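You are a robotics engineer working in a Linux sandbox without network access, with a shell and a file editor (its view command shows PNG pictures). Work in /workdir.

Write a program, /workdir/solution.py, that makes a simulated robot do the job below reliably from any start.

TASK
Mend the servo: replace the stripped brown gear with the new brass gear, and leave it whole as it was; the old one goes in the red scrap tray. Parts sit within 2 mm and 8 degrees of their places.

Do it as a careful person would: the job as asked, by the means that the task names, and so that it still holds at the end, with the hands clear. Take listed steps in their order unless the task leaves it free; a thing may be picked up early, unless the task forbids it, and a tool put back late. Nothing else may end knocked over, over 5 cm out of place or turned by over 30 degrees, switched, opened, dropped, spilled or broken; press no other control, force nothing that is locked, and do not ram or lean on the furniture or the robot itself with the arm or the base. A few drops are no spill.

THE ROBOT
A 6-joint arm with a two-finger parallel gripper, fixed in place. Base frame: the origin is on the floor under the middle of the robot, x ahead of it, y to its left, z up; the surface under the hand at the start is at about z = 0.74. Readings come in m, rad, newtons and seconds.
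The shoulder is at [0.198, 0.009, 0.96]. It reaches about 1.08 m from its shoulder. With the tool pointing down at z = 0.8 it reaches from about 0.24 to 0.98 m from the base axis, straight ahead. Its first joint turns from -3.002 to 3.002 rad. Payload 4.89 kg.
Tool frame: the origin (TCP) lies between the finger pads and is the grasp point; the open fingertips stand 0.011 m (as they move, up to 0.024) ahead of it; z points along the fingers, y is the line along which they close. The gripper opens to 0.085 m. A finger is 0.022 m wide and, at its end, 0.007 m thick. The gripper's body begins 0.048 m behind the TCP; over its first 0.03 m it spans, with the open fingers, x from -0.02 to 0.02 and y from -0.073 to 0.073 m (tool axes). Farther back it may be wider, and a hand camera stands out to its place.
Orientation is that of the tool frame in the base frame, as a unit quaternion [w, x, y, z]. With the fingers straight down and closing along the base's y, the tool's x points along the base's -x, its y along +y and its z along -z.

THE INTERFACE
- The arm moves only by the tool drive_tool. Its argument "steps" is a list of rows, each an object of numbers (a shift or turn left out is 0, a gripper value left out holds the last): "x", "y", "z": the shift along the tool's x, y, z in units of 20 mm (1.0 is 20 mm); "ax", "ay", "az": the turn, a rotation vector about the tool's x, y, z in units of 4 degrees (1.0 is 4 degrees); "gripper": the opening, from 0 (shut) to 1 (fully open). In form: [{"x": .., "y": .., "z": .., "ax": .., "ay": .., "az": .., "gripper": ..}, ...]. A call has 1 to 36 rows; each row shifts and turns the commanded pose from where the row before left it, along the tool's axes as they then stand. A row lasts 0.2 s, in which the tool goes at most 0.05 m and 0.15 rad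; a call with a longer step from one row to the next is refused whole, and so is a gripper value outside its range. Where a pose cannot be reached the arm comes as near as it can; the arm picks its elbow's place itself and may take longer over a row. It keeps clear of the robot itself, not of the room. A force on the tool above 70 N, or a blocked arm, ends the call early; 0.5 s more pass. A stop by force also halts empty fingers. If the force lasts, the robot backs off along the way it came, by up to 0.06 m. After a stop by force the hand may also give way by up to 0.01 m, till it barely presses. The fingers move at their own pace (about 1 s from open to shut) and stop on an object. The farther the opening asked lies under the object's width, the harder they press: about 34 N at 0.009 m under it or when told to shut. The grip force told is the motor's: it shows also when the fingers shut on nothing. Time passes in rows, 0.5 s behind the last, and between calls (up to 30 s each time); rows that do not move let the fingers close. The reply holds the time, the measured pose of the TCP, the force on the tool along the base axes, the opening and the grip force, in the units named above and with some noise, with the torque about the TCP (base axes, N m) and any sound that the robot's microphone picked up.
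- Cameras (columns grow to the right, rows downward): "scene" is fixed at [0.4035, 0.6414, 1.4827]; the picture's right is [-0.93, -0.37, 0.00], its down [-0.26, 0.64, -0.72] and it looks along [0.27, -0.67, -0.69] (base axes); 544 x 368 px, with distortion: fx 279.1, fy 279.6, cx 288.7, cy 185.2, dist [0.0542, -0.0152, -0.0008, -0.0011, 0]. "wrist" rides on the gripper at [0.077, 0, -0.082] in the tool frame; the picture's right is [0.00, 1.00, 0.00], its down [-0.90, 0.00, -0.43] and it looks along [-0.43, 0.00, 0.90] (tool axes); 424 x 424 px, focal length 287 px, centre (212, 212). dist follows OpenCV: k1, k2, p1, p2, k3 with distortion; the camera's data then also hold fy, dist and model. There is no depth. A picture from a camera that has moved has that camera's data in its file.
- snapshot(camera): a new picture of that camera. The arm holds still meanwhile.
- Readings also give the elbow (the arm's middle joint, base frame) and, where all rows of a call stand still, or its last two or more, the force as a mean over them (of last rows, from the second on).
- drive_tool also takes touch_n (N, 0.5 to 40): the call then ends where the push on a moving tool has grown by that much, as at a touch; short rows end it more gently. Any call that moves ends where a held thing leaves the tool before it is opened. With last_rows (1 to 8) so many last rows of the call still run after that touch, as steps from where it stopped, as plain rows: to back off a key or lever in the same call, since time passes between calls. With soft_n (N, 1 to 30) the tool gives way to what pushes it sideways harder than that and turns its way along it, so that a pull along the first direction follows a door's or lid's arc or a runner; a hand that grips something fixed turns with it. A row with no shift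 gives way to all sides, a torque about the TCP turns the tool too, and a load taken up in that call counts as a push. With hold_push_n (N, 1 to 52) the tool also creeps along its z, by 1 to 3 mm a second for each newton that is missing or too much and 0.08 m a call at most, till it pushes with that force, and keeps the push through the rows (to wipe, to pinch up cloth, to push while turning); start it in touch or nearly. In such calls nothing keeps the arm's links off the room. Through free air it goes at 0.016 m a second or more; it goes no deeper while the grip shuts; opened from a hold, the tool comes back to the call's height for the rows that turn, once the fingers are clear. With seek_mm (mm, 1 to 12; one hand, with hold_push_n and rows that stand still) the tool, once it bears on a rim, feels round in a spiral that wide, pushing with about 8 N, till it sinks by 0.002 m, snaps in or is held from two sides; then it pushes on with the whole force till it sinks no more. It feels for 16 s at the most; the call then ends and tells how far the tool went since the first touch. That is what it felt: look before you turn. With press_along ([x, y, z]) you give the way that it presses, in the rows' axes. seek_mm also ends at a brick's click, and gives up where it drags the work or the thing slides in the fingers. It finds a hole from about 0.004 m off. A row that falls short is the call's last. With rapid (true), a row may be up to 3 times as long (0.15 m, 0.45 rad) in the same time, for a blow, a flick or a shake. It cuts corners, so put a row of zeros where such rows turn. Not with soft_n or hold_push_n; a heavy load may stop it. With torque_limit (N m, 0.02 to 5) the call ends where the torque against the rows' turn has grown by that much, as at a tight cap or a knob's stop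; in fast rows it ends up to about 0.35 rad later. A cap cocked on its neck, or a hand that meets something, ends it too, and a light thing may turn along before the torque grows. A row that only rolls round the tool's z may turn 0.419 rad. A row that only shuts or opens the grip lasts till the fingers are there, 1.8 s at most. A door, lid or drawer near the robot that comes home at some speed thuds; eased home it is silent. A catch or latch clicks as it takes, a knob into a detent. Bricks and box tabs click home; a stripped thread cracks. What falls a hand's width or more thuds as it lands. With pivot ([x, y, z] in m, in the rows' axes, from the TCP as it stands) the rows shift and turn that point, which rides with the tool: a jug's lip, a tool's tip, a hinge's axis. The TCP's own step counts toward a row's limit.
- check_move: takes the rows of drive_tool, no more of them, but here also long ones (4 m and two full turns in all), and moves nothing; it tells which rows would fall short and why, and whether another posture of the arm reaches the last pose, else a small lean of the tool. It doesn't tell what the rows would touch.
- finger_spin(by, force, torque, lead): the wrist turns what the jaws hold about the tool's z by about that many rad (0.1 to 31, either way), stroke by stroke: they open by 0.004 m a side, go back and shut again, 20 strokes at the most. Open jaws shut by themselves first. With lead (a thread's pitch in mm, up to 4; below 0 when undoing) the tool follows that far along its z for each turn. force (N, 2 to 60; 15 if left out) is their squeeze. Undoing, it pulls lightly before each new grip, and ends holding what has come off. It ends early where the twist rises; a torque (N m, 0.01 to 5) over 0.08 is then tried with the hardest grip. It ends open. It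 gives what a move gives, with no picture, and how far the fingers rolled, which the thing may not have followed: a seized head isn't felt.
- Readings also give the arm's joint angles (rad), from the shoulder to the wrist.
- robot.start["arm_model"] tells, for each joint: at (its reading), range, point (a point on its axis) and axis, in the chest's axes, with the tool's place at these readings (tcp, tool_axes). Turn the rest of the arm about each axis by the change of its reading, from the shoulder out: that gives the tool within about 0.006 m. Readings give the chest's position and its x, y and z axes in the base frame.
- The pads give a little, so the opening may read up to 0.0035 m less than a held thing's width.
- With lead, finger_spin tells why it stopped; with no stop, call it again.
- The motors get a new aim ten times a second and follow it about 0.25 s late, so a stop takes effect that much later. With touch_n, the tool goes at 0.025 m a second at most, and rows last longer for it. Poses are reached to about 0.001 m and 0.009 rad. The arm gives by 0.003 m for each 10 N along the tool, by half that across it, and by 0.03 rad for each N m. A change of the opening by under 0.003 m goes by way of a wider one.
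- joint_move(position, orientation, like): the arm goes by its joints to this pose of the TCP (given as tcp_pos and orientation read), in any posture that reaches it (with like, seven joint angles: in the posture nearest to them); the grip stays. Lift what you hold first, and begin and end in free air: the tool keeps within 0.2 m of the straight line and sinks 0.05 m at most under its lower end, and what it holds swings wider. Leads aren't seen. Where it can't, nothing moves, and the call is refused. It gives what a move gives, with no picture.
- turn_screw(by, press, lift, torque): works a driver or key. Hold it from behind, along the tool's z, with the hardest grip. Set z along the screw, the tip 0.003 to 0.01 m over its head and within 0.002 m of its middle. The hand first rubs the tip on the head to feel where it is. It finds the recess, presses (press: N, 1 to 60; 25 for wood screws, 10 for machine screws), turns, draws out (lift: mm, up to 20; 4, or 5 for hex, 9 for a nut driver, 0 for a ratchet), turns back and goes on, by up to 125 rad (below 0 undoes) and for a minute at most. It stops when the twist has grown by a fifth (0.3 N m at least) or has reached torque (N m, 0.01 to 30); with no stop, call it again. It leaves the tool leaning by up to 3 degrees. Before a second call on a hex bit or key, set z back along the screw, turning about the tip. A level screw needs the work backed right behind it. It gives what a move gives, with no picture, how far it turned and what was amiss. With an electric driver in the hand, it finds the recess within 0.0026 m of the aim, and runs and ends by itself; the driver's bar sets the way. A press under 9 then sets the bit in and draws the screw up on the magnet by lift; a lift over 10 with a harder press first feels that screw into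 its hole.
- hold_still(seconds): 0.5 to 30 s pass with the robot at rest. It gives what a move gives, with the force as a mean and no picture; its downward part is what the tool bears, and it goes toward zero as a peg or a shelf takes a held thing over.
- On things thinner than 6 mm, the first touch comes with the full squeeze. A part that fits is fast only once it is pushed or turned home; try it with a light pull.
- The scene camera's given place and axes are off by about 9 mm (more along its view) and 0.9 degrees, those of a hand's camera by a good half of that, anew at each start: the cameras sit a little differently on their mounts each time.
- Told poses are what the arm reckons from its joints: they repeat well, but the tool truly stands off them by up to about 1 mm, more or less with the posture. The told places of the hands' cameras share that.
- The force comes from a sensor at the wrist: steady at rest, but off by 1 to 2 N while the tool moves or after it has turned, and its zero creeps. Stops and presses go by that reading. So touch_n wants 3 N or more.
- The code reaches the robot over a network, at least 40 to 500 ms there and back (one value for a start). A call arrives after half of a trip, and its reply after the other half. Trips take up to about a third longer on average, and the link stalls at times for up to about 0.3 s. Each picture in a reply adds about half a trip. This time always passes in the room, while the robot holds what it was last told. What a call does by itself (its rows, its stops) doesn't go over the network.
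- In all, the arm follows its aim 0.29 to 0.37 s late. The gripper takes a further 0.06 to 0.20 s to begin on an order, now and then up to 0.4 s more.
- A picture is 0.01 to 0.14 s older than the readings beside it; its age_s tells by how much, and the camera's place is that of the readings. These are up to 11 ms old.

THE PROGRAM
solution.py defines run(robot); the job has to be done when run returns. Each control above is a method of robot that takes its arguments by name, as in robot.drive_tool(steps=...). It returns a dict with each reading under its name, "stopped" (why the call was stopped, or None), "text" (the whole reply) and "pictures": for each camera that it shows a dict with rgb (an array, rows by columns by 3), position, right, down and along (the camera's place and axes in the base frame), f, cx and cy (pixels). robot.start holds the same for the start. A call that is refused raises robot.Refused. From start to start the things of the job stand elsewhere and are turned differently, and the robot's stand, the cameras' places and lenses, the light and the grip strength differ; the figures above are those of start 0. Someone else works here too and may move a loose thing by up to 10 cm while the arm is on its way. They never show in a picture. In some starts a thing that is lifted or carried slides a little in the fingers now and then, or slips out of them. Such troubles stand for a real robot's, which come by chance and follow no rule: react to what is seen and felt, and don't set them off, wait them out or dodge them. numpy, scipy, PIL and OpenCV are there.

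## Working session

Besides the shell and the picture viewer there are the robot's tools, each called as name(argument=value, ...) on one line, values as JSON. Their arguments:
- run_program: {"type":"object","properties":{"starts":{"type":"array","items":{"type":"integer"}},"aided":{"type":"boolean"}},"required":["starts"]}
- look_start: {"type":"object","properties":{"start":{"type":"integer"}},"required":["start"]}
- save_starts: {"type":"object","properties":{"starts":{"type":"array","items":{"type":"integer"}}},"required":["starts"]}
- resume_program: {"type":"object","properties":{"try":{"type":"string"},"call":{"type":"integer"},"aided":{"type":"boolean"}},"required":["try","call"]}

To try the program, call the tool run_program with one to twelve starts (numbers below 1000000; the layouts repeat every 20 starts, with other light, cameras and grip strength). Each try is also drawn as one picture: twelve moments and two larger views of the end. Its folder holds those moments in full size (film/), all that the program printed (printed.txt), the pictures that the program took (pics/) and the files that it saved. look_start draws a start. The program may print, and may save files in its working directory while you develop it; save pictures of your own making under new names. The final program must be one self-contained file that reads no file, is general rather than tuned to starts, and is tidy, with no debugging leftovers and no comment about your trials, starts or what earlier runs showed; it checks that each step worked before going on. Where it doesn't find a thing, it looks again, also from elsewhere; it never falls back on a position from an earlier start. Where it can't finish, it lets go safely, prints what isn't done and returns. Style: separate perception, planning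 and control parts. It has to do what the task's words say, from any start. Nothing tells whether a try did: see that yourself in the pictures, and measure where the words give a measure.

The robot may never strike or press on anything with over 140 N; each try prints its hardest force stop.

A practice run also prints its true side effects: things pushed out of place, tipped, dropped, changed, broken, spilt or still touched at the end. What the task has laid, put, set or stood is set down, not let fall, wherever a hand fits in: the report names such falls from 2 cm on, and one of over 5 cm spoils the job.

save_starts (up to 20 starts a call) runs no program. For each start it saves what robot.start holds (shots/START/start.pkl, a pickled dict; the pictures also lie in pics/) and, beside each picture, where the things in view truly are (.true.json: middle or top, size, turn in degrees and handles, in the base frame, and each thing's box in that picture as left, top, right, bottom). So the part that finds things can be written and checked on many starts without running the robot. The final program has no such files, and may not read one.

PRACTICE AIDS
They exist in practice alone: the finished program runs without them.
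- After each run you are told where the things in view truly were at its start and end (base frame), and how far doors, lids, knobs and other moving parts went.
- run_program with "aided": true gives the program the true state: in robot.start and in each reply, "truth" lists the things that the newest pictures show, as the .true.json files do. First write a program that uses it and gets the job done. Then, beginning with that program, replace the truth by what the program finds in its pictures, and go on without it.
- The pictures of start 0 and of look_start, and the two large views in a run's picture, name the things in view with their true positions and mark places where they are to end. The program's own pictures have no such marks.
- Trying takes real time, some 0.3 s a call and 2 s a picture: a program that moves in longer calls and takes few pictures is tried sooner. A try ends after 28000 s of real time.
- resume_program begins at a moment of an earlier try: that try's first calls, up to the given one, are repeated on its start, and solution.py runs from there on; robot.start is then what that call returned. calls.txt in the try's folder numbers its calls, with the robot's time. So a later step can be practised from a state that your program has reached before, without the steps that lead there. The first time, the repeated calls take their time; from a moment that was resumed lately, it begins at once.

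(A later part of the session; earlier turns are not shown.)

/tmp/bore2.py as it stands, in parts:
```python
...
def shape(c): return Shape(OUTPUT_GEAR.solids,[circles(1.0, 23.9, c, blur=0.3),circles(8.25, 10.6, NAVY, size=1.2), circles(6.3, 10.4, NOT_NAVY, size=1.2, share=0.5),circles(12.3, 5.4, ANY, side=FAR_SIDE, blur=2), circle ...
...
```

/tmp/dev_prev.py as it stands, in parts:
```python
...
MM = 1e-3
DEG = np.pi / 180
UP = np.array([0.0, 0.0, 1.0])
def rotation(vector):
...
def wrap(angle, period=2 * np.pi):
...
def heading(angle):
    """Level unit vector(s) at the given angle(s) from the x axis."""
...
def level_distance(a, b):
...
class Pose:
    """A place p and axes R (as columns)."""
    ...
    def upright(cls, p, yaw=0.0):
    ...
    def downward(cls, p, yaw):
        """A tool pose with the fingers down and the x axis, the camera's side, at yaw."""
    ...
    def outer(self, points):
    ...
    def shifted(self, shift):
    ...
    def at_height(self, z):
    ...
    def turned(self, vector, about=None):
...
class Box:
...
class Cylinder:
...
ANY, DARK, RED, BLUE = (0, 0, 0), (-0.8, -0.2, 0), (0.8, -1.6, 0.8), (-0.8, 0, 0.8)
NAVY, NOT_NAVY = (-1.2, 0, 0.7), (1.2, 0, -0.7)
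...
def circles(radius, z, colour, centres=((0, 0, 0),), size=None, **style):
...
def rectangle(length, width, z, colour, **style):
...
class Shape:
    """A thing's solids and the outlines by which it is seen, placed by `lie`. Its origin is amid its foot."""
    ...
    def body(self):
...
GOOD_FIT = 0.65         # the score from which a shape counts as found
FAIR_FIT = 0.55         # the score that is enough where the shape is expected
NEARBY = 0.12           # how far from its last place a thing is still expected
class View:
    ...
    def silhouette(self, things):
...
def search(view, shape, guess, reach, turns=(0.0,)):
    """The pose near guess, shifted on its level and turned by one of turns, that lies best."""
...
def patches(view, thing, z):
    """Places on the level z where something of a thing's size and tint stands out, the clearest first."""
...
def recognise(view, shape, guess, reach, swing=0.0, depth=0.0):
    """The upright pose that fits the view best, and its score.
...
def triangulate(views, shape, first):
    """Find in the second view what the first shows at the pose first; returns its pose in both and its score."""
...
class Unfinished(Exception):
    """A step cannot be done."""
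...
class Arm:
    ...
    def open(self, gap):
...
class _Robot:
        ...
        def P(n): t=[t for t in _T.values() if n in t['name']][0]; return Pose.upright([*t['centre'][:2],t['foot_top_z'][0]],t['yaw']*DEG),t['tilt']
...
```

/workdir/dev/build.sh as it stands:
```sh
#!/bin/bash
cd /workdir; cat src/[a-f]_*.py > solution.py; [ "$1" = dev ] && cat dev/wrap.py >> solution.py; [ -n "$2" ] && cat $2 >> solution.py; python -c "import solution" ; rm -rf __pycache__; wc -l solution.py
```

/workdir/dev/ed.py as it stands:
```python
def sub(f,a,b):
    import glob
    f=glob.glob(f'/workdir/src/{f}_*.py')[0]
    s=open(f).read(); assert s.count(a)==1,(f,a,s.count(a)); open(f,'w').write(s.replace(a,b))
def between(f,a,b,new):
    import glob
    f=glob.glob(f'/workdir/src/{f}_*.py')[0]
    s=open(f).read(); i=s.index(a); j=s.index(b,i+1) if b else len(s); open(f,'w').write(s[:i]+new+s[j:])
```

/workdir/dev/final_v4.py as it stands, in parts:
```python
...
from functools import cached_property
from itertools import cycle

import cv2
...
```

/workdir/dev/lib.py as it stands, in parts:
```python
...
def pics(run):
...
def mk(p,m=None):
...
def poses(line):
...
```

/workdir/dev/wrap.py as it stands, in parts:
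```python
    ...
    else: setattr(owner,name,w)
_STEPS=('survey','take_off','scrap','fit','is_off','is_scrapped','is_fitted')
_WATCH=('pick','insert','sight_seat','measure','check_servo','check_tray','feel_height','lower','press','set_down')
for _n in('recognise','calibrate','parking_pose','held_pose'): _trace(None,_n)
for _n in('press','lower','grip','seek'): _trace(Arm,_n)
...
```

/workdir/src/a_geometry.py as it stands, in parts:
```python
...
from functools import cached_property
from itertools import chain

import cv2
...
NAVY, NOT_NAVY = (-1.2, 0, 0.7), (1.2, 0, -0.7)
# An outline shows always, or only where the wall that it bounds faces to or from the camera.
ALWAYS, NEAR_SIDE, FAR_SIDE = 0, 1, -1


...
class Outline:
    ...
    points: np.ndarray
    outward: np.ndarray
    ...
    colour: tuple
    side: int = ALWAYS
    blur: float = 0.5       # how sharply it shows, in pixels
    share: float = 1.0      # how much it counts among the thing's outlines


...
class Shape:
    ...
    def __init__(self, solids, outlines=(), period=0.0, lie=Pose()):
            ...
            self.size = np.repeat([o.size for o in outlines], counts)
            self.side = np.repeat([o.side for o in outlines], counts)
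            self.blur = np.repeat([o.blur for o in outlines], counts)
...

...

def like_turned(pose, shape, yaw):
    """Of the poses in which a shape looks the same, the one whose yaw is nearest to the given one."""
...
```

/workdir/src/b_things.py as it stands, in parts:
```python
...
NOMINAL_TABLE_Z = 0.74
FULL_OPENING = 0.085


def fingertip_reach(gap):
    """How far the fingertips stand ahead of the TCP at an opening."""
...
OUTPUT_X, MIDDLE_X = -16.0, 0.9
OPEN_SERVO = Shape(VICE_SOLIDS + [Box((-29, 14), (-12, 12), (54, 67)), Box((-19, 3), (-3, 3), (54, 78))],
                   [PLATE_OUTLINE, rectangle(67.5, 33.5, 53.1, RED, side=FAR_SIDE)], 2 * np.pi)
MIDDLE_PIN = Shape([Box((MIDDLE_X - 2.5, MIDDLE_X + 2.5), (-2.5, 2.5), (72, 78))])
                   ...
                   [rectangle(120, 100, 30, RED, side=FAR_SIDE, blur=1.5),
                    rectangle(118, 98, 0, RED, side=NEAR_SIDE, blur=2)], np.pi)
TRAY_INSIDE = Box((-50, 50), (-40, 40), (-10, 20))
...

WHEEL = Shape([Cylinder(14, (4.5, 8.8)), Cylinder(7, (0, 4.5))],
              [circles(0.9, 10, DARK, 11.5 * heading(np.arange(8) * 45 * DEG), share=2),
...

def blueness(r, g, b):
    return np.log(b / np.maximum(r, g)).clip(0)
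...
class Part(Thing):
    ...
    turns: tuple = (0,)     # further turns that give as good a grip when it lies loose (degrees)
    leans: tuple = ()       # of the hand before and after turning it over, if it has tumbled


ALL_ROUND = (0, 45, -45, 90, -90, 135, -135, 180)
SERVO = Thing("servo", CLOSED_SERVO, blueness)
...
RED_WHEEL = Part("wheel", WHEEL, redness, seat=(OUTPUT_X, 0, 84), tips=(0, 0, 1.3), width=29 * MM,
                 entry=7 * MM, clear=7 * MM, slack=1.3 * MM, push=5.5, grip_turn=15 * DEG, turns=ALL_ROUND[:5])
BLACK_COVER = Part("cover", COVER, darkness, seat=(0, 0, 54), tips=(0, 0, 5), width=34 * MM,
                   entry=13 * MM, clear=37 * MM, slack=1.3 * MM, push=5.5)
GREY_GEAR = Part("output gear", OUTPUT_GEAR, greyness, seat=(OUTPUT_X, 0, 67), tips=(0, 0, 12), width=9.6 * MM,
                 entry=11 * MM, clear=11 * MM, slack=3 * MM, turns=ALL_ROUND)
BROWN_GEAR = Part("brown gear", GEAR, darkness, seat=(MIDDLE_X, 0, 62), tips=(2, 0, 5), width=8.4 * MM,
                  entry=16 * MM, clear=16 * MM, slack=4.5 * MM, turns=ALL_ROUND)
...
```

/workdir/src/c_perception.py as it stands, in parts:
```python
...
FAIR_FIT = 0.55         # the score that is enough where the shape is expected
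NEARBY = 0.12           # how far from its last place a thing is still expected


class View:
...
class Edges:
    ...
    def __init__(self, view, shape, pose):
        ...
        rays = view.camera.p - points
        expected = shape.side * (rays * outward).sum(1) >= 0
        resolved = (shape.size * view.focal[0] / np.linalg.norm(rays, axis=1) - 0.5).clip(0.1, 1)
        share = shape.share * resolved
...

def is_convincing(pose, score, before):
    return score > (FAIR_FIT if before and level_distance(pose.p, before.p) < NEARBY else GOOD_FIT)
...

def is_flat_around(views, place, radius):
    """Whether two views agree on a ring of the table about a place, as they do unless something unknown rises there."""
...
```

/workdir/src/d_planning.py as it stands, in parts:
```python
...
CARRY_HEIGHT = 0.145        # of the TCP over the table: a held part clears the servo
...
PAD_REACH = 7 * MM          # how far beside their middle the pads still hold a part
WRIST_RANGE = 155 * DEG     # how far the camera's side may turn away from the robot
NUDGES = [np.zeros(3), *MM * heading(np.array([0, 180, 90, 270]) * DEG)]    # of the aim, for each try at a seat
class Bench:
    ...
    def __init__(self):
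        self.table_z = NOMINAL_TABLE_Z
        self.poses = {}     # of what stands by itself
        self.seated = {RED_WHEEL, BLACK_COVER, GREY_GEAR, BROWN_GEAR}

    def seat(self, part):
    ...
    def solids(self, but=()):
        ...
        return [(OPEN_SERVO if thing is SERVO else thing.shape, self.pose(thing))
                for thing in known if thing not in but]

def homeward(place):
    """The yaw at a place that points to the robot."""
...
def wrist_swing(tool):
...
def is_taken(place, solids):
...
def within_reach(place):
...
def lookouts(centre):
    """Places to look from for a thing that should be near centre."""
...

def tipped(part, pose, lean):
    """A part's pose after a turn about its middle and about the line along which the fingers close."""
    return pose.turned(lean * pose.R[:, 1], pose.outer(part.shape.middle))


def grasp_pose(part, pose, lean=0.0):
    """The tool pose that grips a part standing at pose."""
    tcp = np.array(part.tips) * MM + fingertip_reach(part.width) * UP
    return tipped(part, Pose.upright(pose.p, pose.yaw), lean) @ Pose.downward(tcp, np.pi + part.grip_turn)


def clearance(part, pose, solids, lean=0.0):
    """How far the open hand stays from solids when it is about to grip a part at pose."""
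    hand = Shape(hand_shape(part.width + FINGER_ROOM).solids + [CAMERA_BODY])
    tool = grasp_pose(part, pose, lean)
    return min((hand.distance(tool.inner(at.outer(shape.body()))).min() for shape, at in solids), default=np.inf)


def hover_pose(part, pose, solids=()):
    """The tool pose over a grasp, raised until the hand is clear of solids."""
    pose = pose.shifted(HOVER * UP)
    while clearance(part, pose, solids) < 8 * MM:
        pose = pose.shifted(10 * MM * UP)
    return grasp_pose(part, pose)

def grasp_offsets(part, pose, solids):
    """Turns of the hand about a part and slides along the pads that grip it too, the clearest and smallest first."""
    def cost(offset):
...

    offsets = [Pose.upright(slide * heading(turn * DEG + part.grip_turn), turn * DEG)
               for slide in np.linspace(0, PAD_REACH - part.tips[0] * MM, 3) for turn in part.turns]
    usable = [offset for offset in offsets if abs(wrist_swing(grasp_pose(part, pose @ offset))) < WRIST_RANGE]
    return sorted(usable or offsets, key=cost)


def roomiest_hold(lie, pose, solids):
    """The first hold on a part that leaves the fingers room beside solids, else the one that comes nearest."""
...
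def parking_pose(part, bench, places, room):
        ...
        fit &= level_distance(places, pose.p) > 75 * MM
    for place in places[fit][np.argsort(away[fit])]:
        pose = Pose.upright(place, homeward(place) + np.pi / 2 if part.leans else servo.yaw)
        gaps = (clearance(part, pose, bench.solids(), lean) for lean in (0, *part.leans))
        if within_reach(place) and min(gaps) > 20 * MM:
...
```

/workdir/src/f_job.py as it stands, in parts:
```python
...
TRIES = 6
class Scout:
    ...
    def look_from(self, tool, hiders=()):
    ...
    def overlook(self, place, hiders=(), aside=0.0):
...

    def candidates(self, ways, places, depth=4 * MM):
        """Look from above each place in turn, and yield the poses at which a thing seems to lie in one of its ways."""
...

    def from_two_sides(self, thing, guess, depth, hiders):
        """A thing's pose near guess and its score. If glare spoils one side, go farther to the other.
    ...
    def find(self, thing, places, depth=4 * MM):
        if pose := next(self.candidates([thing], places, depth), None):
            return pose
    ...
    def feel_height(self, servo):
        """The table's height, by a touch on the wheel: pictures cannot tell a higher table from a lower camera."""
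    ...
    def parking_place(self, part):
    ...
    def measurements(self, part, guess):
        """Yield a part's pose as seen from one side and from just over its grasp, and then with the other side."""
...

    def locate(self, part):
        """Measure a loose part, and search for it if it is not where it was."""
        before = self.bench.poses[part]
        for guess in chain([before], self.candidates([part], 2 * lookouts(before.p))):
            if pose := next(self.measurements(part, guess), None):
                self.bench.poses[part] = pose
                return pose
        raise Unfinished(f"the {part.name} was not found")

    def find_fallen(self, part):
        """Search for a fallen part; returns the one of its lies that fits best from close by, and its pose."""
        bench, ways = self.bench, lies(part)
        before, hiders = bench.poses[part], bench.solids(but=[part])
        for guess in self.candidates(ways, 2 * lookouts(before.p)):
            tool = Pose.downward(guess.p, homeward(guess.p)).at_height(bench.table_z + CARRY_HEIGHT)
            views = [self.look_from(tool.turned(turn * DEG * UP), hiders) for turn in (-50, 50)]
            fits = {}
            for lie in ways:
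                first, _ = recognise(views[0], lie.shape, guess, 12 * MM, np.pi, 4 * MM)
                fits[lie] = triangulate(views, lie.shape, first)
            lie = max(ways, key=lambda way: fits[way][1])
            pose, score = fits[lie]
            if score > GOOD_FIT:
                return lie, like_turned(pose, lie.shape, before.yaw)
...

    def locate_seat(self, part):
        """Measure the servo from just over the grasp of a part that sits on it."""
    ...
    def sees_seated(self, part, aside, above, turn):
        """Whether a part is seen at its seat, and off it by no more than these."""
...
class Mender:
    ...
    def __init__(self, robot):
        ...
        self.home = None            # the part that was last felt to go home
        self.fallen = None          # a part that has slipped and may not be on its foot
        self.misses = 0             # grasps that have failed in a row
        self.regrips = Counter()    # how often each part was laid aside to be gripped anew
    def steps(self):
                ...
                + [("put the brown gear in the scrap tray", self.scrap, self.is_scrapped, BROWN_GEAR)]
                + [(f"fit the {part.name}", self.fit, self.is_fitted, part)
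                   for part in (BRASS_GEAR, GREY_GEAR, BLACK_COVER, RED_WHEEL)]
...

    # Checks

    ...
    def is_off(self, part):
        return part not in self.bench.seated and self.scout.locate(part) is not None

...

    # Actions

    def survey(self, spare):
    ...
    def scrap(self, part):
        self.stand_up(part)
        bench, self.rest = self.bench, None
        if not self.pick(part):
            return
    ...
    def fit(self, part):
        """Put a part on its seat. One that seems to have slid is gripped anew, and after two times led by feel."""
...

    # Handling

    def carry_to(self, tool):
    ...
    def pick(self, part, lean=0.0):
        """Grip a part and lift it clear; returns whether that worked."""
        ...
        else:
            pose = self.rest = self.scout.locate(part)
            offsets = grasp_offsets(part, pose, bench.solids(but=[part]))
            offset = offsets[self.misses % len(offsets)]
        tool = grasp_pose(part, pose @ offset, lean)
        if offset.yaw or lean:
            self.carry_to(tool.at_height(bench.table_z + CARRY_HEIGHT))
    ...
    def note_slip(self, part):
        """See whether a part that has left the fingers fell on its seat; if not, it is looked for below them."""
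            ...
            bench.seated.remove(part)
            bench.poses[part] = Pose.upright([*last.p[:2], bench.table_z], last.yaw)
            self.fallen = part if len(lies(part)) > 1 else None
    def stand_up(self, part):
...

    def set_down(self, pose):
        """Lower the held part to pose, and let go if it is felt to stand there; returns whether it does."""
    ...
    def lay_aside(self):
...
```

View /workdir/dev/v.png

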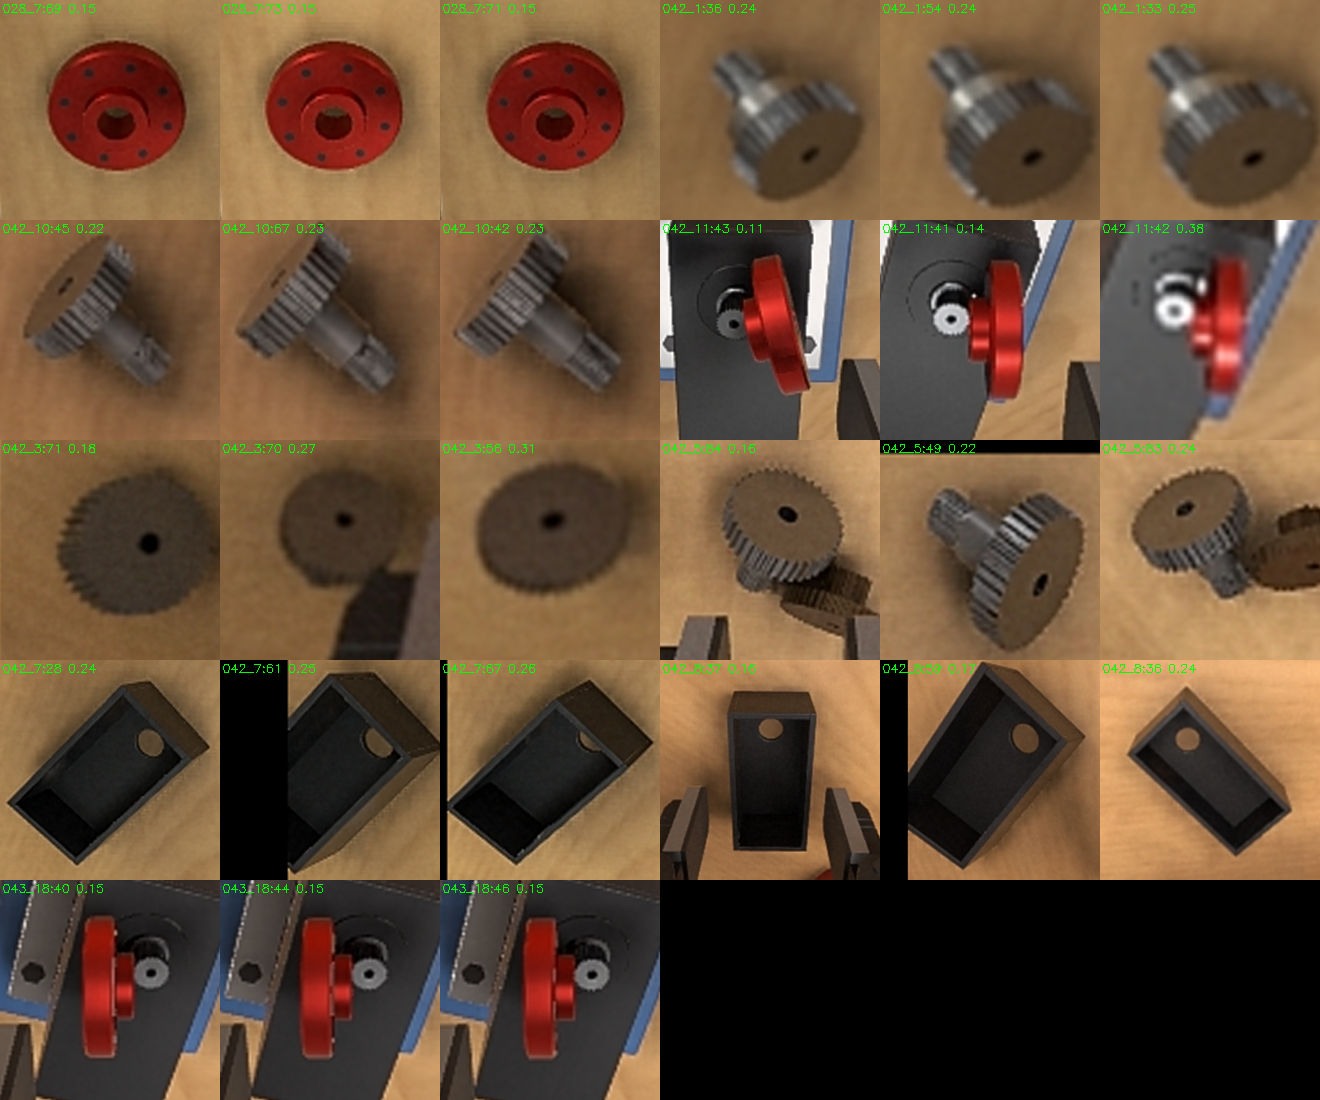

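```bash
cd /workdir; cat runs/028_start7/printed.txt | cut -c1-400; grep -n "|servo" runs/028_start7/log.txt | sed 's/  */ /g' | cut -c1-200 | head -30; tail -22 runs/028_start7/solution.py | head -30; for r in 042_start1 042_start10 042_start3 042_start5; do grep -o "|bearing[^|]*\||output[^|]*" runs/$r/log.txt | tail -3 | tr '\n' ' '; echo; done
```

```text
Stopped: each try with the wheel failed. Not done: fit the wheel; see that the brown gear is still in the scrap tray.
TRUTH ['wheel[38.6 -91.0 -84.0]@-46/180']; 76 pics cpu 17; measure(brass gear); DROP 0.03 tilt 0; DROP 0.03 tilt 0; DROP 0.01 tilt 0; DROP 0.03 tilt 180; measure(wheel); lower(); pick(wheel); lower(); pick(wheel); lower(); pick(wheel); lower(); pick(wheel); lower(); pick(wheel)
117: 101.8 n4 [323.4 607.9 858.7]@170.1/0.1 F[-0.4 -0.1 -0.3] g28.8 pop |servo [324 608 839]@-25.0/0
121: 103.2 n2 [323.3 607.7 884.6]@170.1/0.1 F[-0.2 0.2 -0.3] g28.8 |servo [323 607 865]@-25.0/0
122: 106.1 n10 [289.4 488.9 799.3]@170.1/0.1 F[-0.4 0.5 -0.6] g28.8 |servo [289 489 780]@-25.0/0
123: 108.8 n9t [289.3 489.1 775.0]@170.1/0.1 F[0.3 -0.3 -0.1] g28.8 |servo [289 489 755]@-25.0/0
125: 112.7 n26t [288.9 488.9 764.5]@170.1/0.1 F[-0.4 -0.1 -1.1] g28.8 stopped in row 15: TOUCH |servo [289 489 745]@-25.0/0
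722: 649.5 n4 [289.3 489.0 774.8]@170.0/0.1 F[-0.3 1.0 -0.6] g28.8 |servo [289 489 754]@-25.0/0
724: 651.0 n3 [293.3 484.1 802.8]@170.0/0.1 F[0.2 0.5 -0.6] g28.8 |servo [293 484 783]@-25.0/0
725: 652.5 n2 [293.3 484.0 803.8]@170.0/0.1 F[-0.3 0.4 -0.5] g33.2 |servo [320 508 745]@-71.0/180
                p,tilt=P(n); o=S.inverse()@p
                if np.linalg.norm(o.p/MM-seat)>1.9 or tilt>2 or (n in('wheel','cover') and abs(o.yaw)>4*DEG): bad.append(f'{n}{_f(o.p-np.array(seat)*MM)}@{o.yaw/DEG:.0f}/{tilt}')
            if level_distance(P('brown')[0].p,P('red scrap')[0].p)>.04: bad.append('brown')
        except IndexError: bad.append('?')
        print('TRUTH', bad or 'ok',end='; ')
    print(f'{len(_pics)} pics cpu {_time.process_time()-t:.0f};','; '.join(_notes)[:700])

_rng=np.random.default_rng()
_pick=Mender.pick; _first=set()
def _pick2(self,part):
    seated=part in self.bench.seated
    r=_pick(self,part)
    if r and not seated and part not in _first:
        _first.add(part); arm=self.arm; h=_rng.uniform(0.005,0.04)
        arm.move(arm.aim.shifted(h*UP+6*MM*heading(_rng.uniform(0,6.28))))
        arm.open(part.width+4*MM); arm.rise(0.01); arm.open(0); arm.holding=True
        t=[t for t in _T.values() if part.name.split()[0] in t['name']][0]
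        _notes.append(f"DROP {h:.2f} tilt {t['tilt']}")
        arm.rise(0.001)
    return r
Mender.pick=_pick2
_STEPS=()
|bearing [655 -346 857]@-122.0/0 |output [521 -363 748]@-106.0/112  |bearing [523 -364 749]@-106.0/114 
|bearing [359 576 857]@-41.0/0 |output [320 473 748]@102.0/113  |bearing [346 519 742]@152.0/180  
|bearing [259 505 857]@-44.0/1 |output [131 394 748]@-152.0/113  |bearing [212 469 749]@145.0/90 
|bearing [513 -264 742]@-93.0/180 |output [440 -234 748]@111.0/112 |output [427 -225 748]@4.0/113  
```

```bash
cd /workdir; python - <<'E'
import re,glob,numpy as np,collections
Z=collections.defaultdict(list)
for f in glob.glob('runs/06[0-5]*/log.txt')+glob.glob('runs/05*/log.txt'):
    s=open(f).read(); m=re.search(r'= feel_height.*-> (\S+)',s)
    if not m or m[1]=='None': continue
    for n,z in re.findall(r'= locate\(([a-z ]+)\) -> \[\S+ \S+ (\S+)\]',s): Z[n].append(float(z)-float(m[1])*1000)
for n,z in Z.items(): print(n,len(z),np.round(np.percentile(z,[0,1,10,50,90,99,100]),1))
E
cat dev/lie.py; cat dev/scores.py | head -30
```

```text
wheel 77 [-1.1 -1.  -0.8 -0.3  0.1  0.4  0.8]
cover 78 [-0.9 -0.9 -0.7 -0.3  0.1  0.4  0.5]
output gear 78 [-1.  -1.  -0.7 -0.2  0.3  1.   1.2]
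brown gear 92 [-8.1 -2.5 -1.  -0.4  0.2  2.6 21.4]
brass gear 97 [-1.6 -1.3 -0.8  0.   3.9 13.4 13.9]
import re,glob,sys
for f in sorted(glob.glob(f'/workdir/runs/{sys.argv[1]}*/log.txt')):
    R=[]; out=[]
    for l in open(f):
        t=l.strip()
        if t.startswith('= refine'): m=re.search(r'-> \(\[\S+ \S+ (\S+)\]@.*, (\S+)\)',t); R.append(f'{float(m[2]):.2f}/{float(m[1])-740:+.0f}')
        if t.startswith('= find_fallen'): out.append(' '.join(R[-3:]))
    print(f.split('/')[-2],' | '.join(out))
exec(open('/workdir/dev/lib.py').read())
# score of every free-standing thing in every recorded picture that frames it
from collections import defaultdict as dd
S=dd(list); low=[]
N={RED_WHEEL:'wheel',BLACK_COVER:'cover',GREY_GEAR:'output',BROWN_GEAR:'brown',BRASS_GEAR:'brass',TRAY:'red scrap'}
want=[t for t in N if any(a in N[t] for a in sys.argv[2].split(','))]
for r in sorted(glob.glob(f'runs/{sys.argv[1]}*')):
    r=r[5:]
    for n,p in enumerate(pics(r)):
        if not p['mount'][0].any(): continue
        T={}
        for t in N:
            try: T[t]=truth(p,N[t])
            except IndexError: pass
        v=None
        for t in want:
            if t not in T or T[t].p[2]>0.746: continue
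            v=v or mk(p); v.hiders=v.hiders[:1]+[(OPEN_SERVO,truth(p,'vice'))]+[(o.shape,T[o]) for o in T if o is not t]
            if not v.frames(v.project(T[t].p),15) or Edges(v,t.shape,T[t]).coverage<.7: continue
            if p['tag']!='overlook' and level_distance(v.tool.p,T[t].p)>.03: continue
            po,s=recognise(v,t.shape,T[t],3*MM)
            S[t.name,p['tag']].append([s,*((po.p-T[t].p)@v.tool.R)[:2]/MM]); low.append((s,r,n,crop(v,po.outer(t.shape.middle),30,4,[(t.shape,po)])))
for k,v in sorted(S.items()): v=np.array(v); print(k,len(v),np.percentile(v[:,0],[0,2,10,50]),v[:,1:].mean(0),v[:,1:].std(0))
low.sort(key=lambda x:x[0]); print([(round(s,2),r[4:],n) for s,r,n,_ in low[:10]]); mont([l[3] for l in low[:10]],5)
```

```bash
cd /workdir; grep -H "= locate(brass gear) -> .* 7[5-6][0-9]\.[0-9]*\]" runs/0[56]*/log.txt | sed 's/  */ /g' | cut -c1-130; cp -r src /tmp/src_v7; cat > /tmp/e1.py <<'E'
exec(open('/workdir/dev/ed.py').read())
sub('a','''# An outline shows always, or only where the wall that it bounds faces to or from the camera.
ALWAYS, NEAR_SIDE, FAR_SIDE = 0, 1, -1
''','''# A mark on the top or bottom face shows when that face does, and a face's rim where it bounds the thing's silhouette.
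TOP, BOTTOM, TOP_RIM, BOTTOM_RIM = (1, False), (-1, False), (1, True), (-1, True)
''')
sub('a','    side: int = ALWAYS\n','    side: tuple = TOP\n')
sub('a','self.side = np.repeat([o.side for o in outlines], counts)','self.face, self.is_rim = np.repeat([o.side for o in outlines], counts, 0).T')
sub('a','''def like_turned(''','''def block(length, width, height, *marks, period=np.pi):
    return Shape([Box((-length / 2, length / 2), (-width / 2, width / 2), (0, height))],
                 [rectangle(length + 0.7, width + 0.7, height + 0.5, ANY, side=TOP_RIM),
                  rectangle(length + 1.4, width + 1.4, 1, ANY, side=BOTTOM_RIM), *marks], period)


def toppled(shape, tilt, foot, outlines, period=2 * np.pi):
    """A shape tilted about its y axis (degrees), with its foot at a place (mm)."""
    return Shape(shape.solids, outlines, period, Pose(np.array(foot) * MM, rotation([0, tilt * DEG, 0])))


def like_turned(''')
sub('c','''        expected = shape.side * (rays * outward).sum(1) >= 0
''','''        facing = shape.face * (rays @ (pose @ shape.lie).R[:, 2])
        expected = np.where(shape.is_rim, -facing * (rays * outward).sum(1), facing) >= 0
''')
between('b','WHEEL = Shape(','def blueness','''BOLT_HOLES = 11.5 * heading(np.arange(8) * 45 * DEG)
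WHEEL_TOP = circles(0.9, 10, DARK, BOLT_HOLES, share=2)
WHEEL = Shape([Cylinder(14, (4.5, 8.8)), Cylinder(6.5, (0.3, 4.5))],
              [WHEEL_TOP, circles(15, 9.1, RED, side=TOP_RIM, blur=1),
               circles(14.5, 3.4, RED, side=BOTTOM_RIM, blur=2)], 45 * DEG)
WHEEL_ALL_ROUND = [WHEEL_TOP, circles(0.9, 4, DARK, BOLT_HOLES, side=BOTTOM), circles(3.9, 0, ANY, side=BOTTOM),
                   circles(15, 9.3, RED, side=TOP_RIM, blur=1.5), circles(15, 4.5, RED, side=BOTTOM_RIM, blur=1.5),
                   circles(7, 0, ANY, side=BOTTOM_RIM, blur=1)]
WHEEL_ON_TOP = toppled(WHEEL, 180, (0, 0, 10), WHEEL_ALL_ROUND, 45 * DEG)
WHEEL_ON_RIM = toppled(WHEEL, 90, (-7, 0, 14.6), WHEEL_ALL_ROUND)

COVER = block(67, 33, 27)
COVER_WITH_HOLE = block(67, 33, 27, circles(4.6, 27.8, DARK, [(OUTPUT_X, 0, 0)], share=0.5), period=2 * np.pi)
COVER_ON_TOP = block(33, 67, 27, rectangle(30, 64, 27.8, DARK, share=0.5))
COVER_ON_SIDE = block(27, 67, 33)

SHAFT_HOLE = circles(1.0, 23.9, DARK, blur=0.3)
SHAFT_END = circles(3.9, 23.9, ANY, side=TOP_RIM, blur=1)
OUTPUT_DISC = [circles(12.3, 5.4, ANY, side=TOP_RIM, blur=2), circles(12.3, 0, ANY, side=BOTTOM_RIM, blur=2)]
OUTPUT_GEAR = Shape([Cylinder(11, (0, 5.2)), Cylinder(5, (6, 16)), Cylinder(3.7, (16, 23.6)), Cylinder(9, (6, 10.2))],
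                    [SHAFT_HOLE, *OUTPUT_DISC,
                     circles(8.25, 10.6, NAVY, size=1.2), circles(6.3, 10.4, NOT_NAVY, size=1.2, share=0.5)])
BARE_OUTPUT_GEAR = Shape(OUTPUT_GEAR.solids[:3], [SHAFT_HOLE, SHAFT_END, *OUTPUT_DISC])
BACK_HOLE = circles(1.45, 0, ANY, side=BOTTOM, blur=0.3, share=0.7)
OUTPUT_GEAR_ON_RIM = toppled(BARE_OUTPUT_GEAR, 112.5, (-2.8, 0, 12.9), [BACK_HOLE, SHAFT_END, *OUTPUT_DISC])

BEARING_ALL_ROUND = [circles(8.25, 4.6, NAVY, size=1.2), circles(8.25, 0.4, NAVY, size=1.2, side=BOTTOM),
                     circles(9.4, 5, ANY, side=TOP_RIM, blur=1), circles(9.4, 0, ANY, side=BOTTOM_RIM, blur=1)]
BEARING = Shape([Cylinder(9, (0.8, 4.2))], BEARING_ALL_ROUND)
BEARING_ON_RIM = toppled(BEARING, 90, (-2.5, 0, 9.2), BEARING_ALL_ROUND, np.pi)

GEAR = Shape([Cylinder(11, (0, 2.8)), Cylinder(4.5, (2.8, 11.6))],
             [circles(1.45, 11.9, ANY, blur=0.3, share=0.7),
              circles(12.3, 3, ANY, side=TOP_RIM, blur=1.5), circles(12.3, 0.2, ANY, side=BOTTOM_RIM, blur=1.5)])
GEAR_BACK = [BACK_HOLE, circles(12.3, 0, ANY, side=BOTTOM_RIM, blur=1.5),
             circles(12.3, 2.8, ANY, side=TOP_RIM, blur=1.5)]
GEAR_ON_PINION = toppled(GEAR, 180, (0, 0, 12), GEAR_BACK, 0.0)
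GEAR_ON_RIM = toppled(GEAR, 130, (0, 0, 11.35), GEAR_BACK)


''')
f=glob.glob('/workdir/src/b_*')[0] if (glob:=__import__('glob')) else 0
s=open(f).read().replace('FAR_SIDE','TOP_RIM').replace('NEAR_SIDE','BOTTOM_RIM'); open(f,'w').write(s)
E
python /tmp/e1.py; dev/build.sh
```

```text
runs/058_start12/log.txt: = locate(brass gear) -> [658.04 -210.30 753.64]@77.7/0.0
runs/058_start12/log.txt: = locate(brass gear) -> [659.02 -214.88 754.18]@78.2/0.0
1390 solution.py
```

```bash
cd /workdir; cat > /tmp/e2.py <<'E'
exec(open('/workdir/dev/ed.py').read())
sub('a','from itertools import chain\n','from itertools import cycle\n')
between('b','SHAFT_HOLE = ','BEARING_ALL_ROUND = ','''BACK_HOLE = circles(1.45, 0, ANY, side=BOTTOM, blur=0.3, share=0.7)
OUTPUT_RIMS = [circles(3.9, 23.9, ANY, side=TOP_RIM, blur=1.5),
               circles(12.3, 5.4, ANY, side=TOP_RIM, blur=2), circles(12.3, 0, ANY, side=BOTTOM_RIM, blur=2)]
OUTPUT_GEAR = Shape([Cylinder(11, (0, 5.2)), Cylinder(9, (6, 10.2)), Cylinder(5, (11, 16)), Cylinder(3.7, (16, 23.6))],
                    [circles(1.0, 23.9, DARK, blur=0.3), *OUTPUT_RIMS,
                     circles(8.25, 10.6, NAVY, size=1.2, share=0.4), circles(6.3, 10.4, NOT_NAVY, size=1.2, share=0.2)])
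OUTPUT_GEAR_ON_RIM = toppled(OUTPUT_GEAR, 112.5, (-2.8, 0, 12.9), [BACK_HOLE, *OUTPUT_RIMS])

''')
sub('b','''    leans: tuple = ()       # of the hand before and after turning it over, if it has tumbled
''','''    leans: tuple = ()       # of the hand before and after turning it over, if it has tumbled (degrees)
    crosswise: tuple = ()   # tips and width of a grip at right angles to the usual one
''')
between('b','BROWN_GEAR = Part(',None,'''BALL_BEARING = Part("bearing", BEARING, greyness, seat=(OUTPUT_X, 0, 73), tips=(0, 0, 1.3), width=18 * MM,
                    entry=18 * MM, clear=18 * MM, slack=2 * MM, turns=ALL_ROUND)
BROWN_GEAR = Part("brown gear", GEAR, darkness, seat=(MIDDLE_X, 0, 62), tips=(2, 0, 5), width=8.4 * MM,
                  entry=16 * MM, clear=16 * MM, slack=4.5 * MM, turns=ALL_ROUND)
BRASS_GEAR = replace(BROWN_GEAR, name="brass gear", tint=yellowness)


def lying(shape, tips, width, leans=(), crosswise=()):
    turns = (0, 180) if shape.period >= np.pi else ALL_ROUND
    return dict(shape=shape, tips=tips, width=width, leans=leans, crosswise=crosswise, grip_turn=0.0, turns=turns)


LIES = {
    WHEEL: [{}, lying(WHEEL_ON_TOP, (-7, 0, 1.3), 29 * MM, (55, -38)),
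            lying(WHEEL_ON_RIM, (0, 0, 10), 29 * MM, (45, -30), ((-2, 0, 8), 10 * MM))],
    COVER: [lying(COVER_WITH_HOLE, (0, 0, 5), 34 * MM),
            lying(COVER_ON_TOP, (0, 0, 8), 68 * MM, (50, -32), ((0, 0, 5), 34 * MM)),
            lying(COVER_ON_SIDE, (0, 0, 10), 68 * MM, (50, -32), ((0, 0, 5), 28 * MM))],
    OUTPUT_GEAR: [{}, lying(OUTPUT_GEAR_ON_RIM, (0, 0, 6), 23 * MM, (50, -32), ((7, 0, 1.3), 26 * MM))],
    BEARING: [{}, lying(BEARING_ON_RIM, (0, 0, 5), 18 * MM, (25, -15), ((0, 0, 4), 5 * MM))],
    GEAR: [{}, lying(GEAR_ON_PINION, (-5, 0, 5.3), 23 * MM, (45, -25)),
           lying(GEAR_ON_RIM, (-5, 0, 5.3), 23 * MM, (45, -25), ((2, 0, 2.5), 13 * MM))],
}


def lies(part):
    """A part in each way that it may lie after a fall, first on its foot."""
    return [replace(part, **changes) for changes in LIES[part.shape]]


def holds(lie):
    """Grips by which to fetch a fallen part: the usual one, those across it, and those aslant that swing it round."""
    usual = replace(lie, leans=(0, 0))
    across = [replace(lie, tips=lie.crosswise[0], width=lie.crosswise[1], grip_turn=turn, turns=(0,), leans=(0, 8))
              for turn in (90 * DEG, -90 * DEG) if lie.crosswise]
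    return [usual, *across, replace(usual, turns=ALL_ROUND)]


''')
sub('c','''NEARBY = 0.12           # how far from its last place a thing is still expected
''','''NEARBY = 0.12           # how far from its last place a thing is still expected
SUNKEN = 2.3 * MM       # a thing that seems to stand so deep in the table does not lie as supposed
''')
between('c','def is_convincing','def is_flat_around','''def best_lie(views, ways, guess, table_z):
    """The one of a part's ways to lie that fits two views best near guess, its pose and its score."""
    fits = []
    for lie in ways:
        for pair in (views, views[::-1]):
            first, _ = recognise(pair[0], lie.shape, guess, 15 * MM, np.pi, 4 * MM)
            pose, score = triangulate(pair, lie.shape, first)
            fits.append((lie, pose, score if pose.p[2] > table_z - SUNKEN else 0.0))
    return max(fits, key=lambda fit: fit[2])


def is_convincing(pose, score, before):
    return score > (FAIR_FIT if before and level_distance(pose.p, before.p) < NEARBY else GOOD_FIT)


def sightings(view, thing, shapes, z, depth, before):
    """Yield in which of its shapes and where a thing seems to stand, about at the level z, the likeliest first.

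    If it stood somewhere before, go outward from there ring by ring, since far clutter may stand out more.
    """
    places = patches(view, thing, z)
    rings = np.digitize(level_distance(places, before.p), [NEARBY, 2 * NEARBY]) if before else np.zeros(len(places))
    for ring in np.unique(rings):
        fits = [(shape, *recognise(view, shape, Pose.upright(place), 0.8 * shape.radius, np.pi, depth))
                for place in places[rings == ring][:4] for shape in shapes]
        fits.sort(key=lambda fit: -fit[2])
        yield from ((shape, pose) for shape, pose, score in fits if is_convincing(pose, score, before))


''')
sub('d','''WRIST_RANGE = 155''','''TIP_ROOM = 1.2 * MM         # how high the fingertips stay over what a part stands on
LEAN_ROOM = 0.11            # how far around a part the table should be bare for the hand to lean
WRIST_RANGE = 155''')
sub('d','''        self.poses = {}     # of what stands by itself
''','''        self.poses = {}         # of what stands by itself
        self.astray = set()     # parts that have fallen or were moved, somewhere around their poses
''')
sub('d','''                for thing in known if thing not in but]''','''                for thing in known if thing not in (*but, *self.astray)]''')
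between('d','def tipped(','def clearance','''def tipped(part, pose, lean):
    """A part's pose after a turn (degrees) about its middle and about the line along which the fingers close."""
    return pose.turned(lean * DEG * pose.R[:, 1], pose.outer(part.shape.middle))


def tipped_over(part, place):
    """The pose at a place in which a part meets the table after the hand has changed its lean."""
    pose = tipped(part, place, part.leans[1] - part.leans[0])
    return pose.shifted((place.p[2] - pose.outer(part.shape.body())[:, 2].min()) * UP)


def grasp_pose(part, pose, lean=0.0):
    """The tool pose that grips a part standing at pose."""
    tips = tipped(part, pose, lean) @ Pose.downward(np.array(part.tips) * MM, np.pi + part.grip_turn)
    lowest = pose.p[2] + TIP_ROOM + FINGER_WIDTH / 2 * abs(np.sin(lean * DEG))
    return tips.at_height(max(tips.p[2], lowest)) @ Pose(-fingertip_reach(part.width) * UP)


def is_handy(part, pose):
    """Whether the wrist turns far enough to grip a part at pose."""
    return abs(wrist_swing(grasp_pose(part, pose))) < WRIST_RANGE


''')
sub('b','FULL_OPENING = 0.085\n','FULL_OPENING, FINGER_WIDTH = 0.085, 0.022\n')
sub('d','''    offsets = [Pose.upright(slide * heading(turn * DEG + part.grip_turn), turn * DEG)
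               for slide in np.linspace(0, PAD_REACH - part.tips[0] * MM, 3) for turn in part.turns]
    usable = [offset for offset in offsets if abs(wrist_swing(grasp_pose(part, pose @ offset))) < WRIST_RANGE]
    return sorted(usable or offsets, key=cost)
''','''    slides = np.linspace(0, PAD_REACH - heading(part.grip_turn) @ part.tips * MM, 3)
    offsets = [Pose.upright(slide * heading(turn * DEG + part.grip_turn), turn * DEG)
               for slide in slides for turn in part.turns]
    return sorted([offset for offset in offsets if is_handy(part, pose @ offset)] or offsets, key=cost)
''')
sub('d','''    for place in places[fit][np.argsort(away[fit])]:
        pose = Pose.upright(place, homeward(place) + np.pi / 2 if part.leans else servo.yaw)
''','''    cost = away + (5 * (LEAN_ROOM - room).clip(0) if part.leans else 0)
    for place in places[fit][np.argsort(cost[fit])]:
        pose = Pose.upright(place, homeward(place) - np.pi / 2 if part.leans else servo.yaw)
''')
between('f','    def candidates(','    def from_two_sides','''    def candidates(self, thing, shapes, places, depth=4 * MM):
        """Look from above each place in turn, and yield the poses at which a thing seems to show one of shapes."""
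        z, before = self.bench.table_z, self.bench.poses.get(thing)
        hiders = [] if thing is SERVO else self.bench.solids(but=[thing])
        for place in places:
            for shape, guess in sightings(self.overlook(place, hiders), thing, shapes, z, depth, before):
                if not within_reach(guess.p) or is_taken(guess.at_height(z).p, hiders):
                    continue
                pose, score = self.from_two_sides(replace(thing, shape=shape), guess, depth, hiders)
                if is_convincing(pose, score, before):
                    yield like_turned(pose, shape, before.yaw if before else homeward(pose.p) + np.pi)

''')
sub('f','next(self.candidates([thing], places, depth), None)','next(self.candidates(thing, [thing.shape], places, depth), None)')
between('f','    def locate(self, part):','    def locate_seat','''    def locate(self, part):
        """Measure a loose part; None if it does not lie where and how it did."""
        bench = self.bench
        for pose in self.measurements(part, bench.poses[part]):
            if pose.p[2] > bench.table_z - SUNKEN:
                bench.poses[part] = pose
                return pose
        bench.astray.add(part)
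        return None

    def find_astray(self, part):
        """Search for a part; returns the one of its lies that fits best from close by, and its pose."""
        bench, ways, before = self.bench, lies(part), self.bench.poses[part]
        guesses = self.candidates(part, [lie.shape for lie in ways], 2 * lookouts(before.p))
        for guess, turns in zip(guesses, cycle([(-50, 50), (0, 100), (-100, 0)])):
            tool = Pose.downward(guess.p, homeward(guess.p)).at_height(bench.table_z + CARRY_HEIGHT)
            views = [self.look_from(tool.turned(turn * DEG * UP), bench.solids()) for turn in turns]
            lie, pose, score = best_lie(views, ways, guess, bench.table_z)
            if score > GOOD_FIT:
                return lie, like_turned(pose, lie.shape, before.yaw)
        raise Unfinished(f"the {part.name} was not found")

''')
sub('f','''        self.fallen = None          # a part that has slipped and may not be on its foot
''','')
between('f','''                + [(f"fit the {part.name}"''','    # Checks','''                + [(f"fit the {part.name}", self.fit, self.is_fitted, part) for part in (BRASS_GEAR, GREY_GEAR)]
                + [("see that the bearing is on the output gear", self.fit, self.is_on_gear, BALL_BEARING)]
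                + [(f"fit the {part.name}", self.fit, self.is_fitted, part) for part in (BLACK_COVER, RED_WHEEL)]
                + [("see that the brown gear is still in the scrap tray", self.scrap, self.is_scrapped, BROWN_GEAR)])

    def take(self, action, check, part):
        """Repeat an action until its check passes."""
        for _ in range(2 * TRIES):
            if check(part):
                return
            try:
                (self.retrieve if part in self.bench.astray else action)(part)
            except Slipped:
                self.note_slip(part)
        raise Unfinished(f"each try with the {part.name} failed")

''')
sub('f','''        return part not in self.bench.seated and self.scout.locate(part) is not None''','''        return part not in self.bench.seated | self.bench.astray and self.scout.locate(part) is not None''')
sub('f','''    # Actions
''','''    def is_on_gear(self, part):
        """The bearing rides on the output gear, and counts as a part of its own only once that has fallen."""
        rides = part not in (*self.bench.poses, *self.bench.seated)
        return rides or self.scout.sees_seated(part, aside=1.7 * MM, above=part.slack, turn=np.pi)

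    # Actions
''')
sub('f','''        self.stand_up(part)
        bench, self.rest''','''        bench, self.rest''')
sub('f','''        self.stand_up(part)
        if not self.pick''','''        if not self.pick''')
sub('f','''    # Handling
''','''    def retrieve(self, part):
        """Find a part that has gone astray. If it has tumbled, fetch it to where the hand can lean, and turn it up."""
        bench, place = self.bench, None
        for _ in range(2 * TRIES):
            lie, pose = self.scout.find_astray(part)
            bench.poses[part] = pose
            if not lie.leans and is_handy(part, pose):
                bench.astray.remove(part)
                return
            there = place and level_distance(pose.p, place.p) < 30 * MM and abs(wrap(pose.yaw - place.yaw)) < 25 * DEG
            hold = lie if there else roomiest_hold(lie, pose, bench.solids())
            place = place or self.scout.parking_place(lie if lie.leans else hold)
            bench.poses[hold] = pose
            if self.pick(hold, hold.leans[0]):
                bench.poses[part], self.rest = place, tipped_over(hold, place)
                self.lay_aside()
            del bench.poses[hold]
        raise Unfinished(f"the {part.name} could not be stood up")

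    # Handling
''')
sub('f','''        else:
            pose = self.rest = self.scout.locate(part)
            offsets = grasp_offsets(part, pose, bench.solids(but=[part]))
            offset = offsets[self.misses % len(offsets)]
''','''        elif pose := self.scout.locate(part):
            offsets = [Pose()] if lean else grasp_offsets(part, pose, bench.solids(but=[part]))
            offset, self.rest = offsets[self.misses % len(offsets)], pose
        else:
            return False
''')
between('f','''            bench.poses[part] = Pose.upright([*last''','    def set_down','''            for piece in (part, BALL_BEARING) if part is GREY_GEAR else (part,):
                bench.poses[piece] = Pose.upright([*last.p[:2], bench.table_z], last.yaw)
                bench.astray.add(piece)

''')
E
python /tmp/e2.py; dev/build.sh; awk 'length>120{print FILENAME": "FNR}' src/*.py; sed -i "s/_STEPS=('survey',/_STEPS=('retrieve','survey',/; s/for _n in('recognise',/for _n in('best_lie','recognise',/" dev/wrap.py
```

```text
1430 solution.py
```

```bash
cd /workdir; cat dev/held.py; cat dev/pairs.py; time python dev/scores.py 065 output; mv src /tmp/src_new; cp -r /tmp/src_v7 src; python dev/scores.py 065 output; rm -r src; mv /tmp/src_new src; nproc
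```

```text
exec(open('/workdir/dev/lib.py').read())
from collections import defaultdict
def cases(pats):
    for pat in pats:
      for d in sorted(glob.glob(f'/workdir/runs/{pat}*/log.txt')):
        run=d.split('/')[-2]; P=None
        for l in open(d):
            m=re.search(r'= held_pose\(view(\d+), (\w+), \[(.*?)\]@(\S+?)/',l)
            if m:
                P=P or pics(run)
                yield run,P[int(m[1])],m[2],Pose.downward(np.array(m[3].split(),float)*MM,float(m[4])*DEG)
if __name__=='__main__':
    D=defaultdict(list)
    for run,p,name,grip in cases(sys.argv[1:]):
        v=mk(p); sh=globals()[name]; e=v.tool@grip
        pose,s=recognise(v,sh,e,5*MM,24*DEG,1*MM)
        D[name].append((s,(v.tool.inner(pose.p)-grip.p)/MM,run,v,pose))
    ims=[]
    for k,v in D.items():
        v.sort(key=lambda x:x[0]); o=np.array([x[1] for x in v])
        print(k,len(v),[(round(x[0],2),x[2]) for x in v[:5]]); print(np.sort(o,0)[[0,1,2,len(o)//2,-3,-2,-1]].T)
    for x in D['GEAR'][:3]+D['GEAR'][-1:]:
        for marks in ([],[(GEAR,x[4])]): ims.append((255*(crop(x[3],x[4].p+5*MM*UP,48,4,marks)/255)**.6).astype('uint8'))
    mont(ims,4)
exec(open('/workdir/dev/lib.py').read())
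from multiprocessing import Pool
N={'WHEEL':['wheel'],'COVER':['cover'],'OUTPUT_GEAR':['output'],'GEAR':['brass','brown'],'SCRAP_TRAY':['red scrap'],'CLOSED_SERVO':['vice']}
def one(r):
    out=[]; P=pics(r)
    for l in open(f'runs/{r}/log.txt'):
        m=re.search(r'= refine \(view(\d+), view(\d+)\) (\w+) .*, (\S+)\)$',l)
        if not m: continue
        pose=poses(l)[-1]; sh=globals()[m[3]]; p=P[int(m[2])]; sc=[]
        T=[t for t in p['truth'] if any(n in t['name'] for n in N[m[3]]) and level_distance(t['centre'],pose.p)<.012 and abs(t['foot_top_z'][0]-pose.p[2])<.02]
        kind='false' if not T else 'true' if T[0]['tilt']<8 else 'tilted'
        for k in (1,2):
            v=mk(P[int(m[k])]); e=Edges(v,sh,pose)
            if e.coverage<.25: sc.append(0); continue
            e.match(2); sc.append(e.score())
        out.append((m[3],p['tag']=='overlook',kind,min(sc),np.mean(sc),sc[1],r[:3]+r[9:],int(m[2]),pose.p[2]))
    return out
R=[r[5:] for a in sys.argv[1:] for r in sorted(glob.glob(f'runs/{a}*'))]
with Pool(2) as pool: O=sum(pool.map(one,R),[])
for k in sorted({o[:3] for o in O}):
    a=np.array([o[3:6] for o in O if o[:3]==k]); s=np.sort(a,0); s=s[:3] if k[2]=='true' else s[-3:]
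    print(k,len(a),'min',s[:,0],'mean',s[:,1],'near',s[:,2])
for sh in ('GEAR','COVER'):
    print(sh,[(round(o[3],2),round(float(o[4]),2),round(o[5],2),*o[6:8],round(float(o[8])*1000-740)) for o in sorted([o for o in O if o[:3]==(sh,False,'true')],key=lambda o:o[3])[:22 if sh=='GEAR' else 9]])
('output gear', 'measurements') 50 [0.8  0.81 0.83 0.88] [-0.07 -0.05] [0.48 0.35]
('output gear', 'overlook') 11 [0.53 0.57 0.73 0.82] [-0.36  0.05] [0.66 1.  ]
[(0.53, 'start832002', 35), (0.73, 'start833003', 30), (0.78, 'start836006', 30), (0.8, 'start832002', 36), (0.8, 'start830000', 26), (0.81, 'start841011', 39), (0.81, 'start832002', 43), (0.82, 'start840010', 30), (0.82, 'start830000', 37), (0.82, 'start832002', 34)]
('output gear', 'measurements') 50 [0.86 0.86 0.9  0.92] [-0.06 -0.05] [0.48 0.35]
('output gear', 'overlook') 11 [0.52 0.56 0.71 0.86] [-0.35  0.05] [0.64 0.98]
[(0.52, 'start832002', 35), (0.71, 'start833003', 30), (0.8, 'start832002', 36), (0.81, 'start836006', 30), (0.82, 'start832002', 34), (0.86, 'start830000', 37), (0.86, 'start841011', 39), (0.86, 'start830000', 30), (0.86, 'start830000', 26), (0.87, 'start832002', 30)]
2
real	0m9.733s
user	0m9.436s
sys	0m0.302s
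```

```bash
cd /workdir; cat > dev/again.py <<'E'
# usage: again.py SHAPE runs... : logged fits of a shape, done again with the present source
exec(open('/workdir/dev/lib.py').read())
from multiprocessing import Pool
name=sys.argv[1]; sh=globals()[name]
def one(r):
    out=[]; P=pics(r)
    for l in open(f'/workdir/runs/{r}/log.txt'):
        m=re.search(r'= refine \(view(\d+), view(\d+)\) '+name+r' .*, (\S+)\)$',l)
        if m and float(m[3])>.6 and P[int(m[1])]['tag']=='measurements':
            a,b=poses(l)[-2:]; V=[mk(P[int(m[k])]) for k in (1,2)]
            f,_=recognise(V[0],sh,b.shifted([.002,.002,0]),5*MM,24*DEG); po,s=triangulate(V,sh,f)
            out.append(('seated' if b.p[2]>.78 else 'loose',float(m[3]),s,*(po.p-b.p)/MM,r,m[1]))
        m=re.search(r'= held_pose\(view(\d+), '+name+r', \[(.*?)\]@(\S+?)/',l)
        if m and 'None' not in l:
            v=mk(P[int(m[1])]); g=Pose.downward(np.array(m[2].split(),float)*MM,float(m[3])*DEG); old=float(re.search(r', (\S+)\)$',prev)[1])
            po,s=recognise(v,sh,v.tool@g,5*MM,24*DEG,1*MM); out.append(('held',old,s,*(po.p-poses(prev)[-1].p)/MM,r,m[1]))
        prev=l
    return out
R=[r.split('/')[-2] for a in sys.argv[2:] for r in sorted(glob.glob(f'/workdir/runs/{a}*/log.txt'))]
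with Pool(2) as pool: O=sum(pool.map(one,R),[])
for k in sorted({o[0] for o in O}):
    L=sorted([o for o in O if o[0]==k],key=lambda o:o[2]); a=np.array([o[1:6] for o in L])
    print(k,len(a),'old',np.percentile(a[:,0],[0,5,50]),'new',np.percentile(a[:,1],[0,5,50]),'shift',a[:,2:].mean(0),np.abs(a[:,2:]).max(0),L[0][-2:])
E
python dev/again.py OUTPUT_GEAR 06 05 045
```

```text
held 44 old [0.85 0.9  0.93] new [0.25 0.4  0.94] shift [-0.25 -0.16 -0.17] [6.58 5.92 0.54] ('055_start0', '41')
loose 81 old [0.63 0.85 0.9 ] new [0.27 0.74 0.83] shift [0.18 0.06 0.47] [ 7.46  3.6  16.71] ('055_start0', '39')
seated 43 old [0.79 0.84 0.89] new [0.4  0.57 0.88] shift [0.08 0.04 0.31] [2.01 0.78 4.51] ('055_start0', '42')
```

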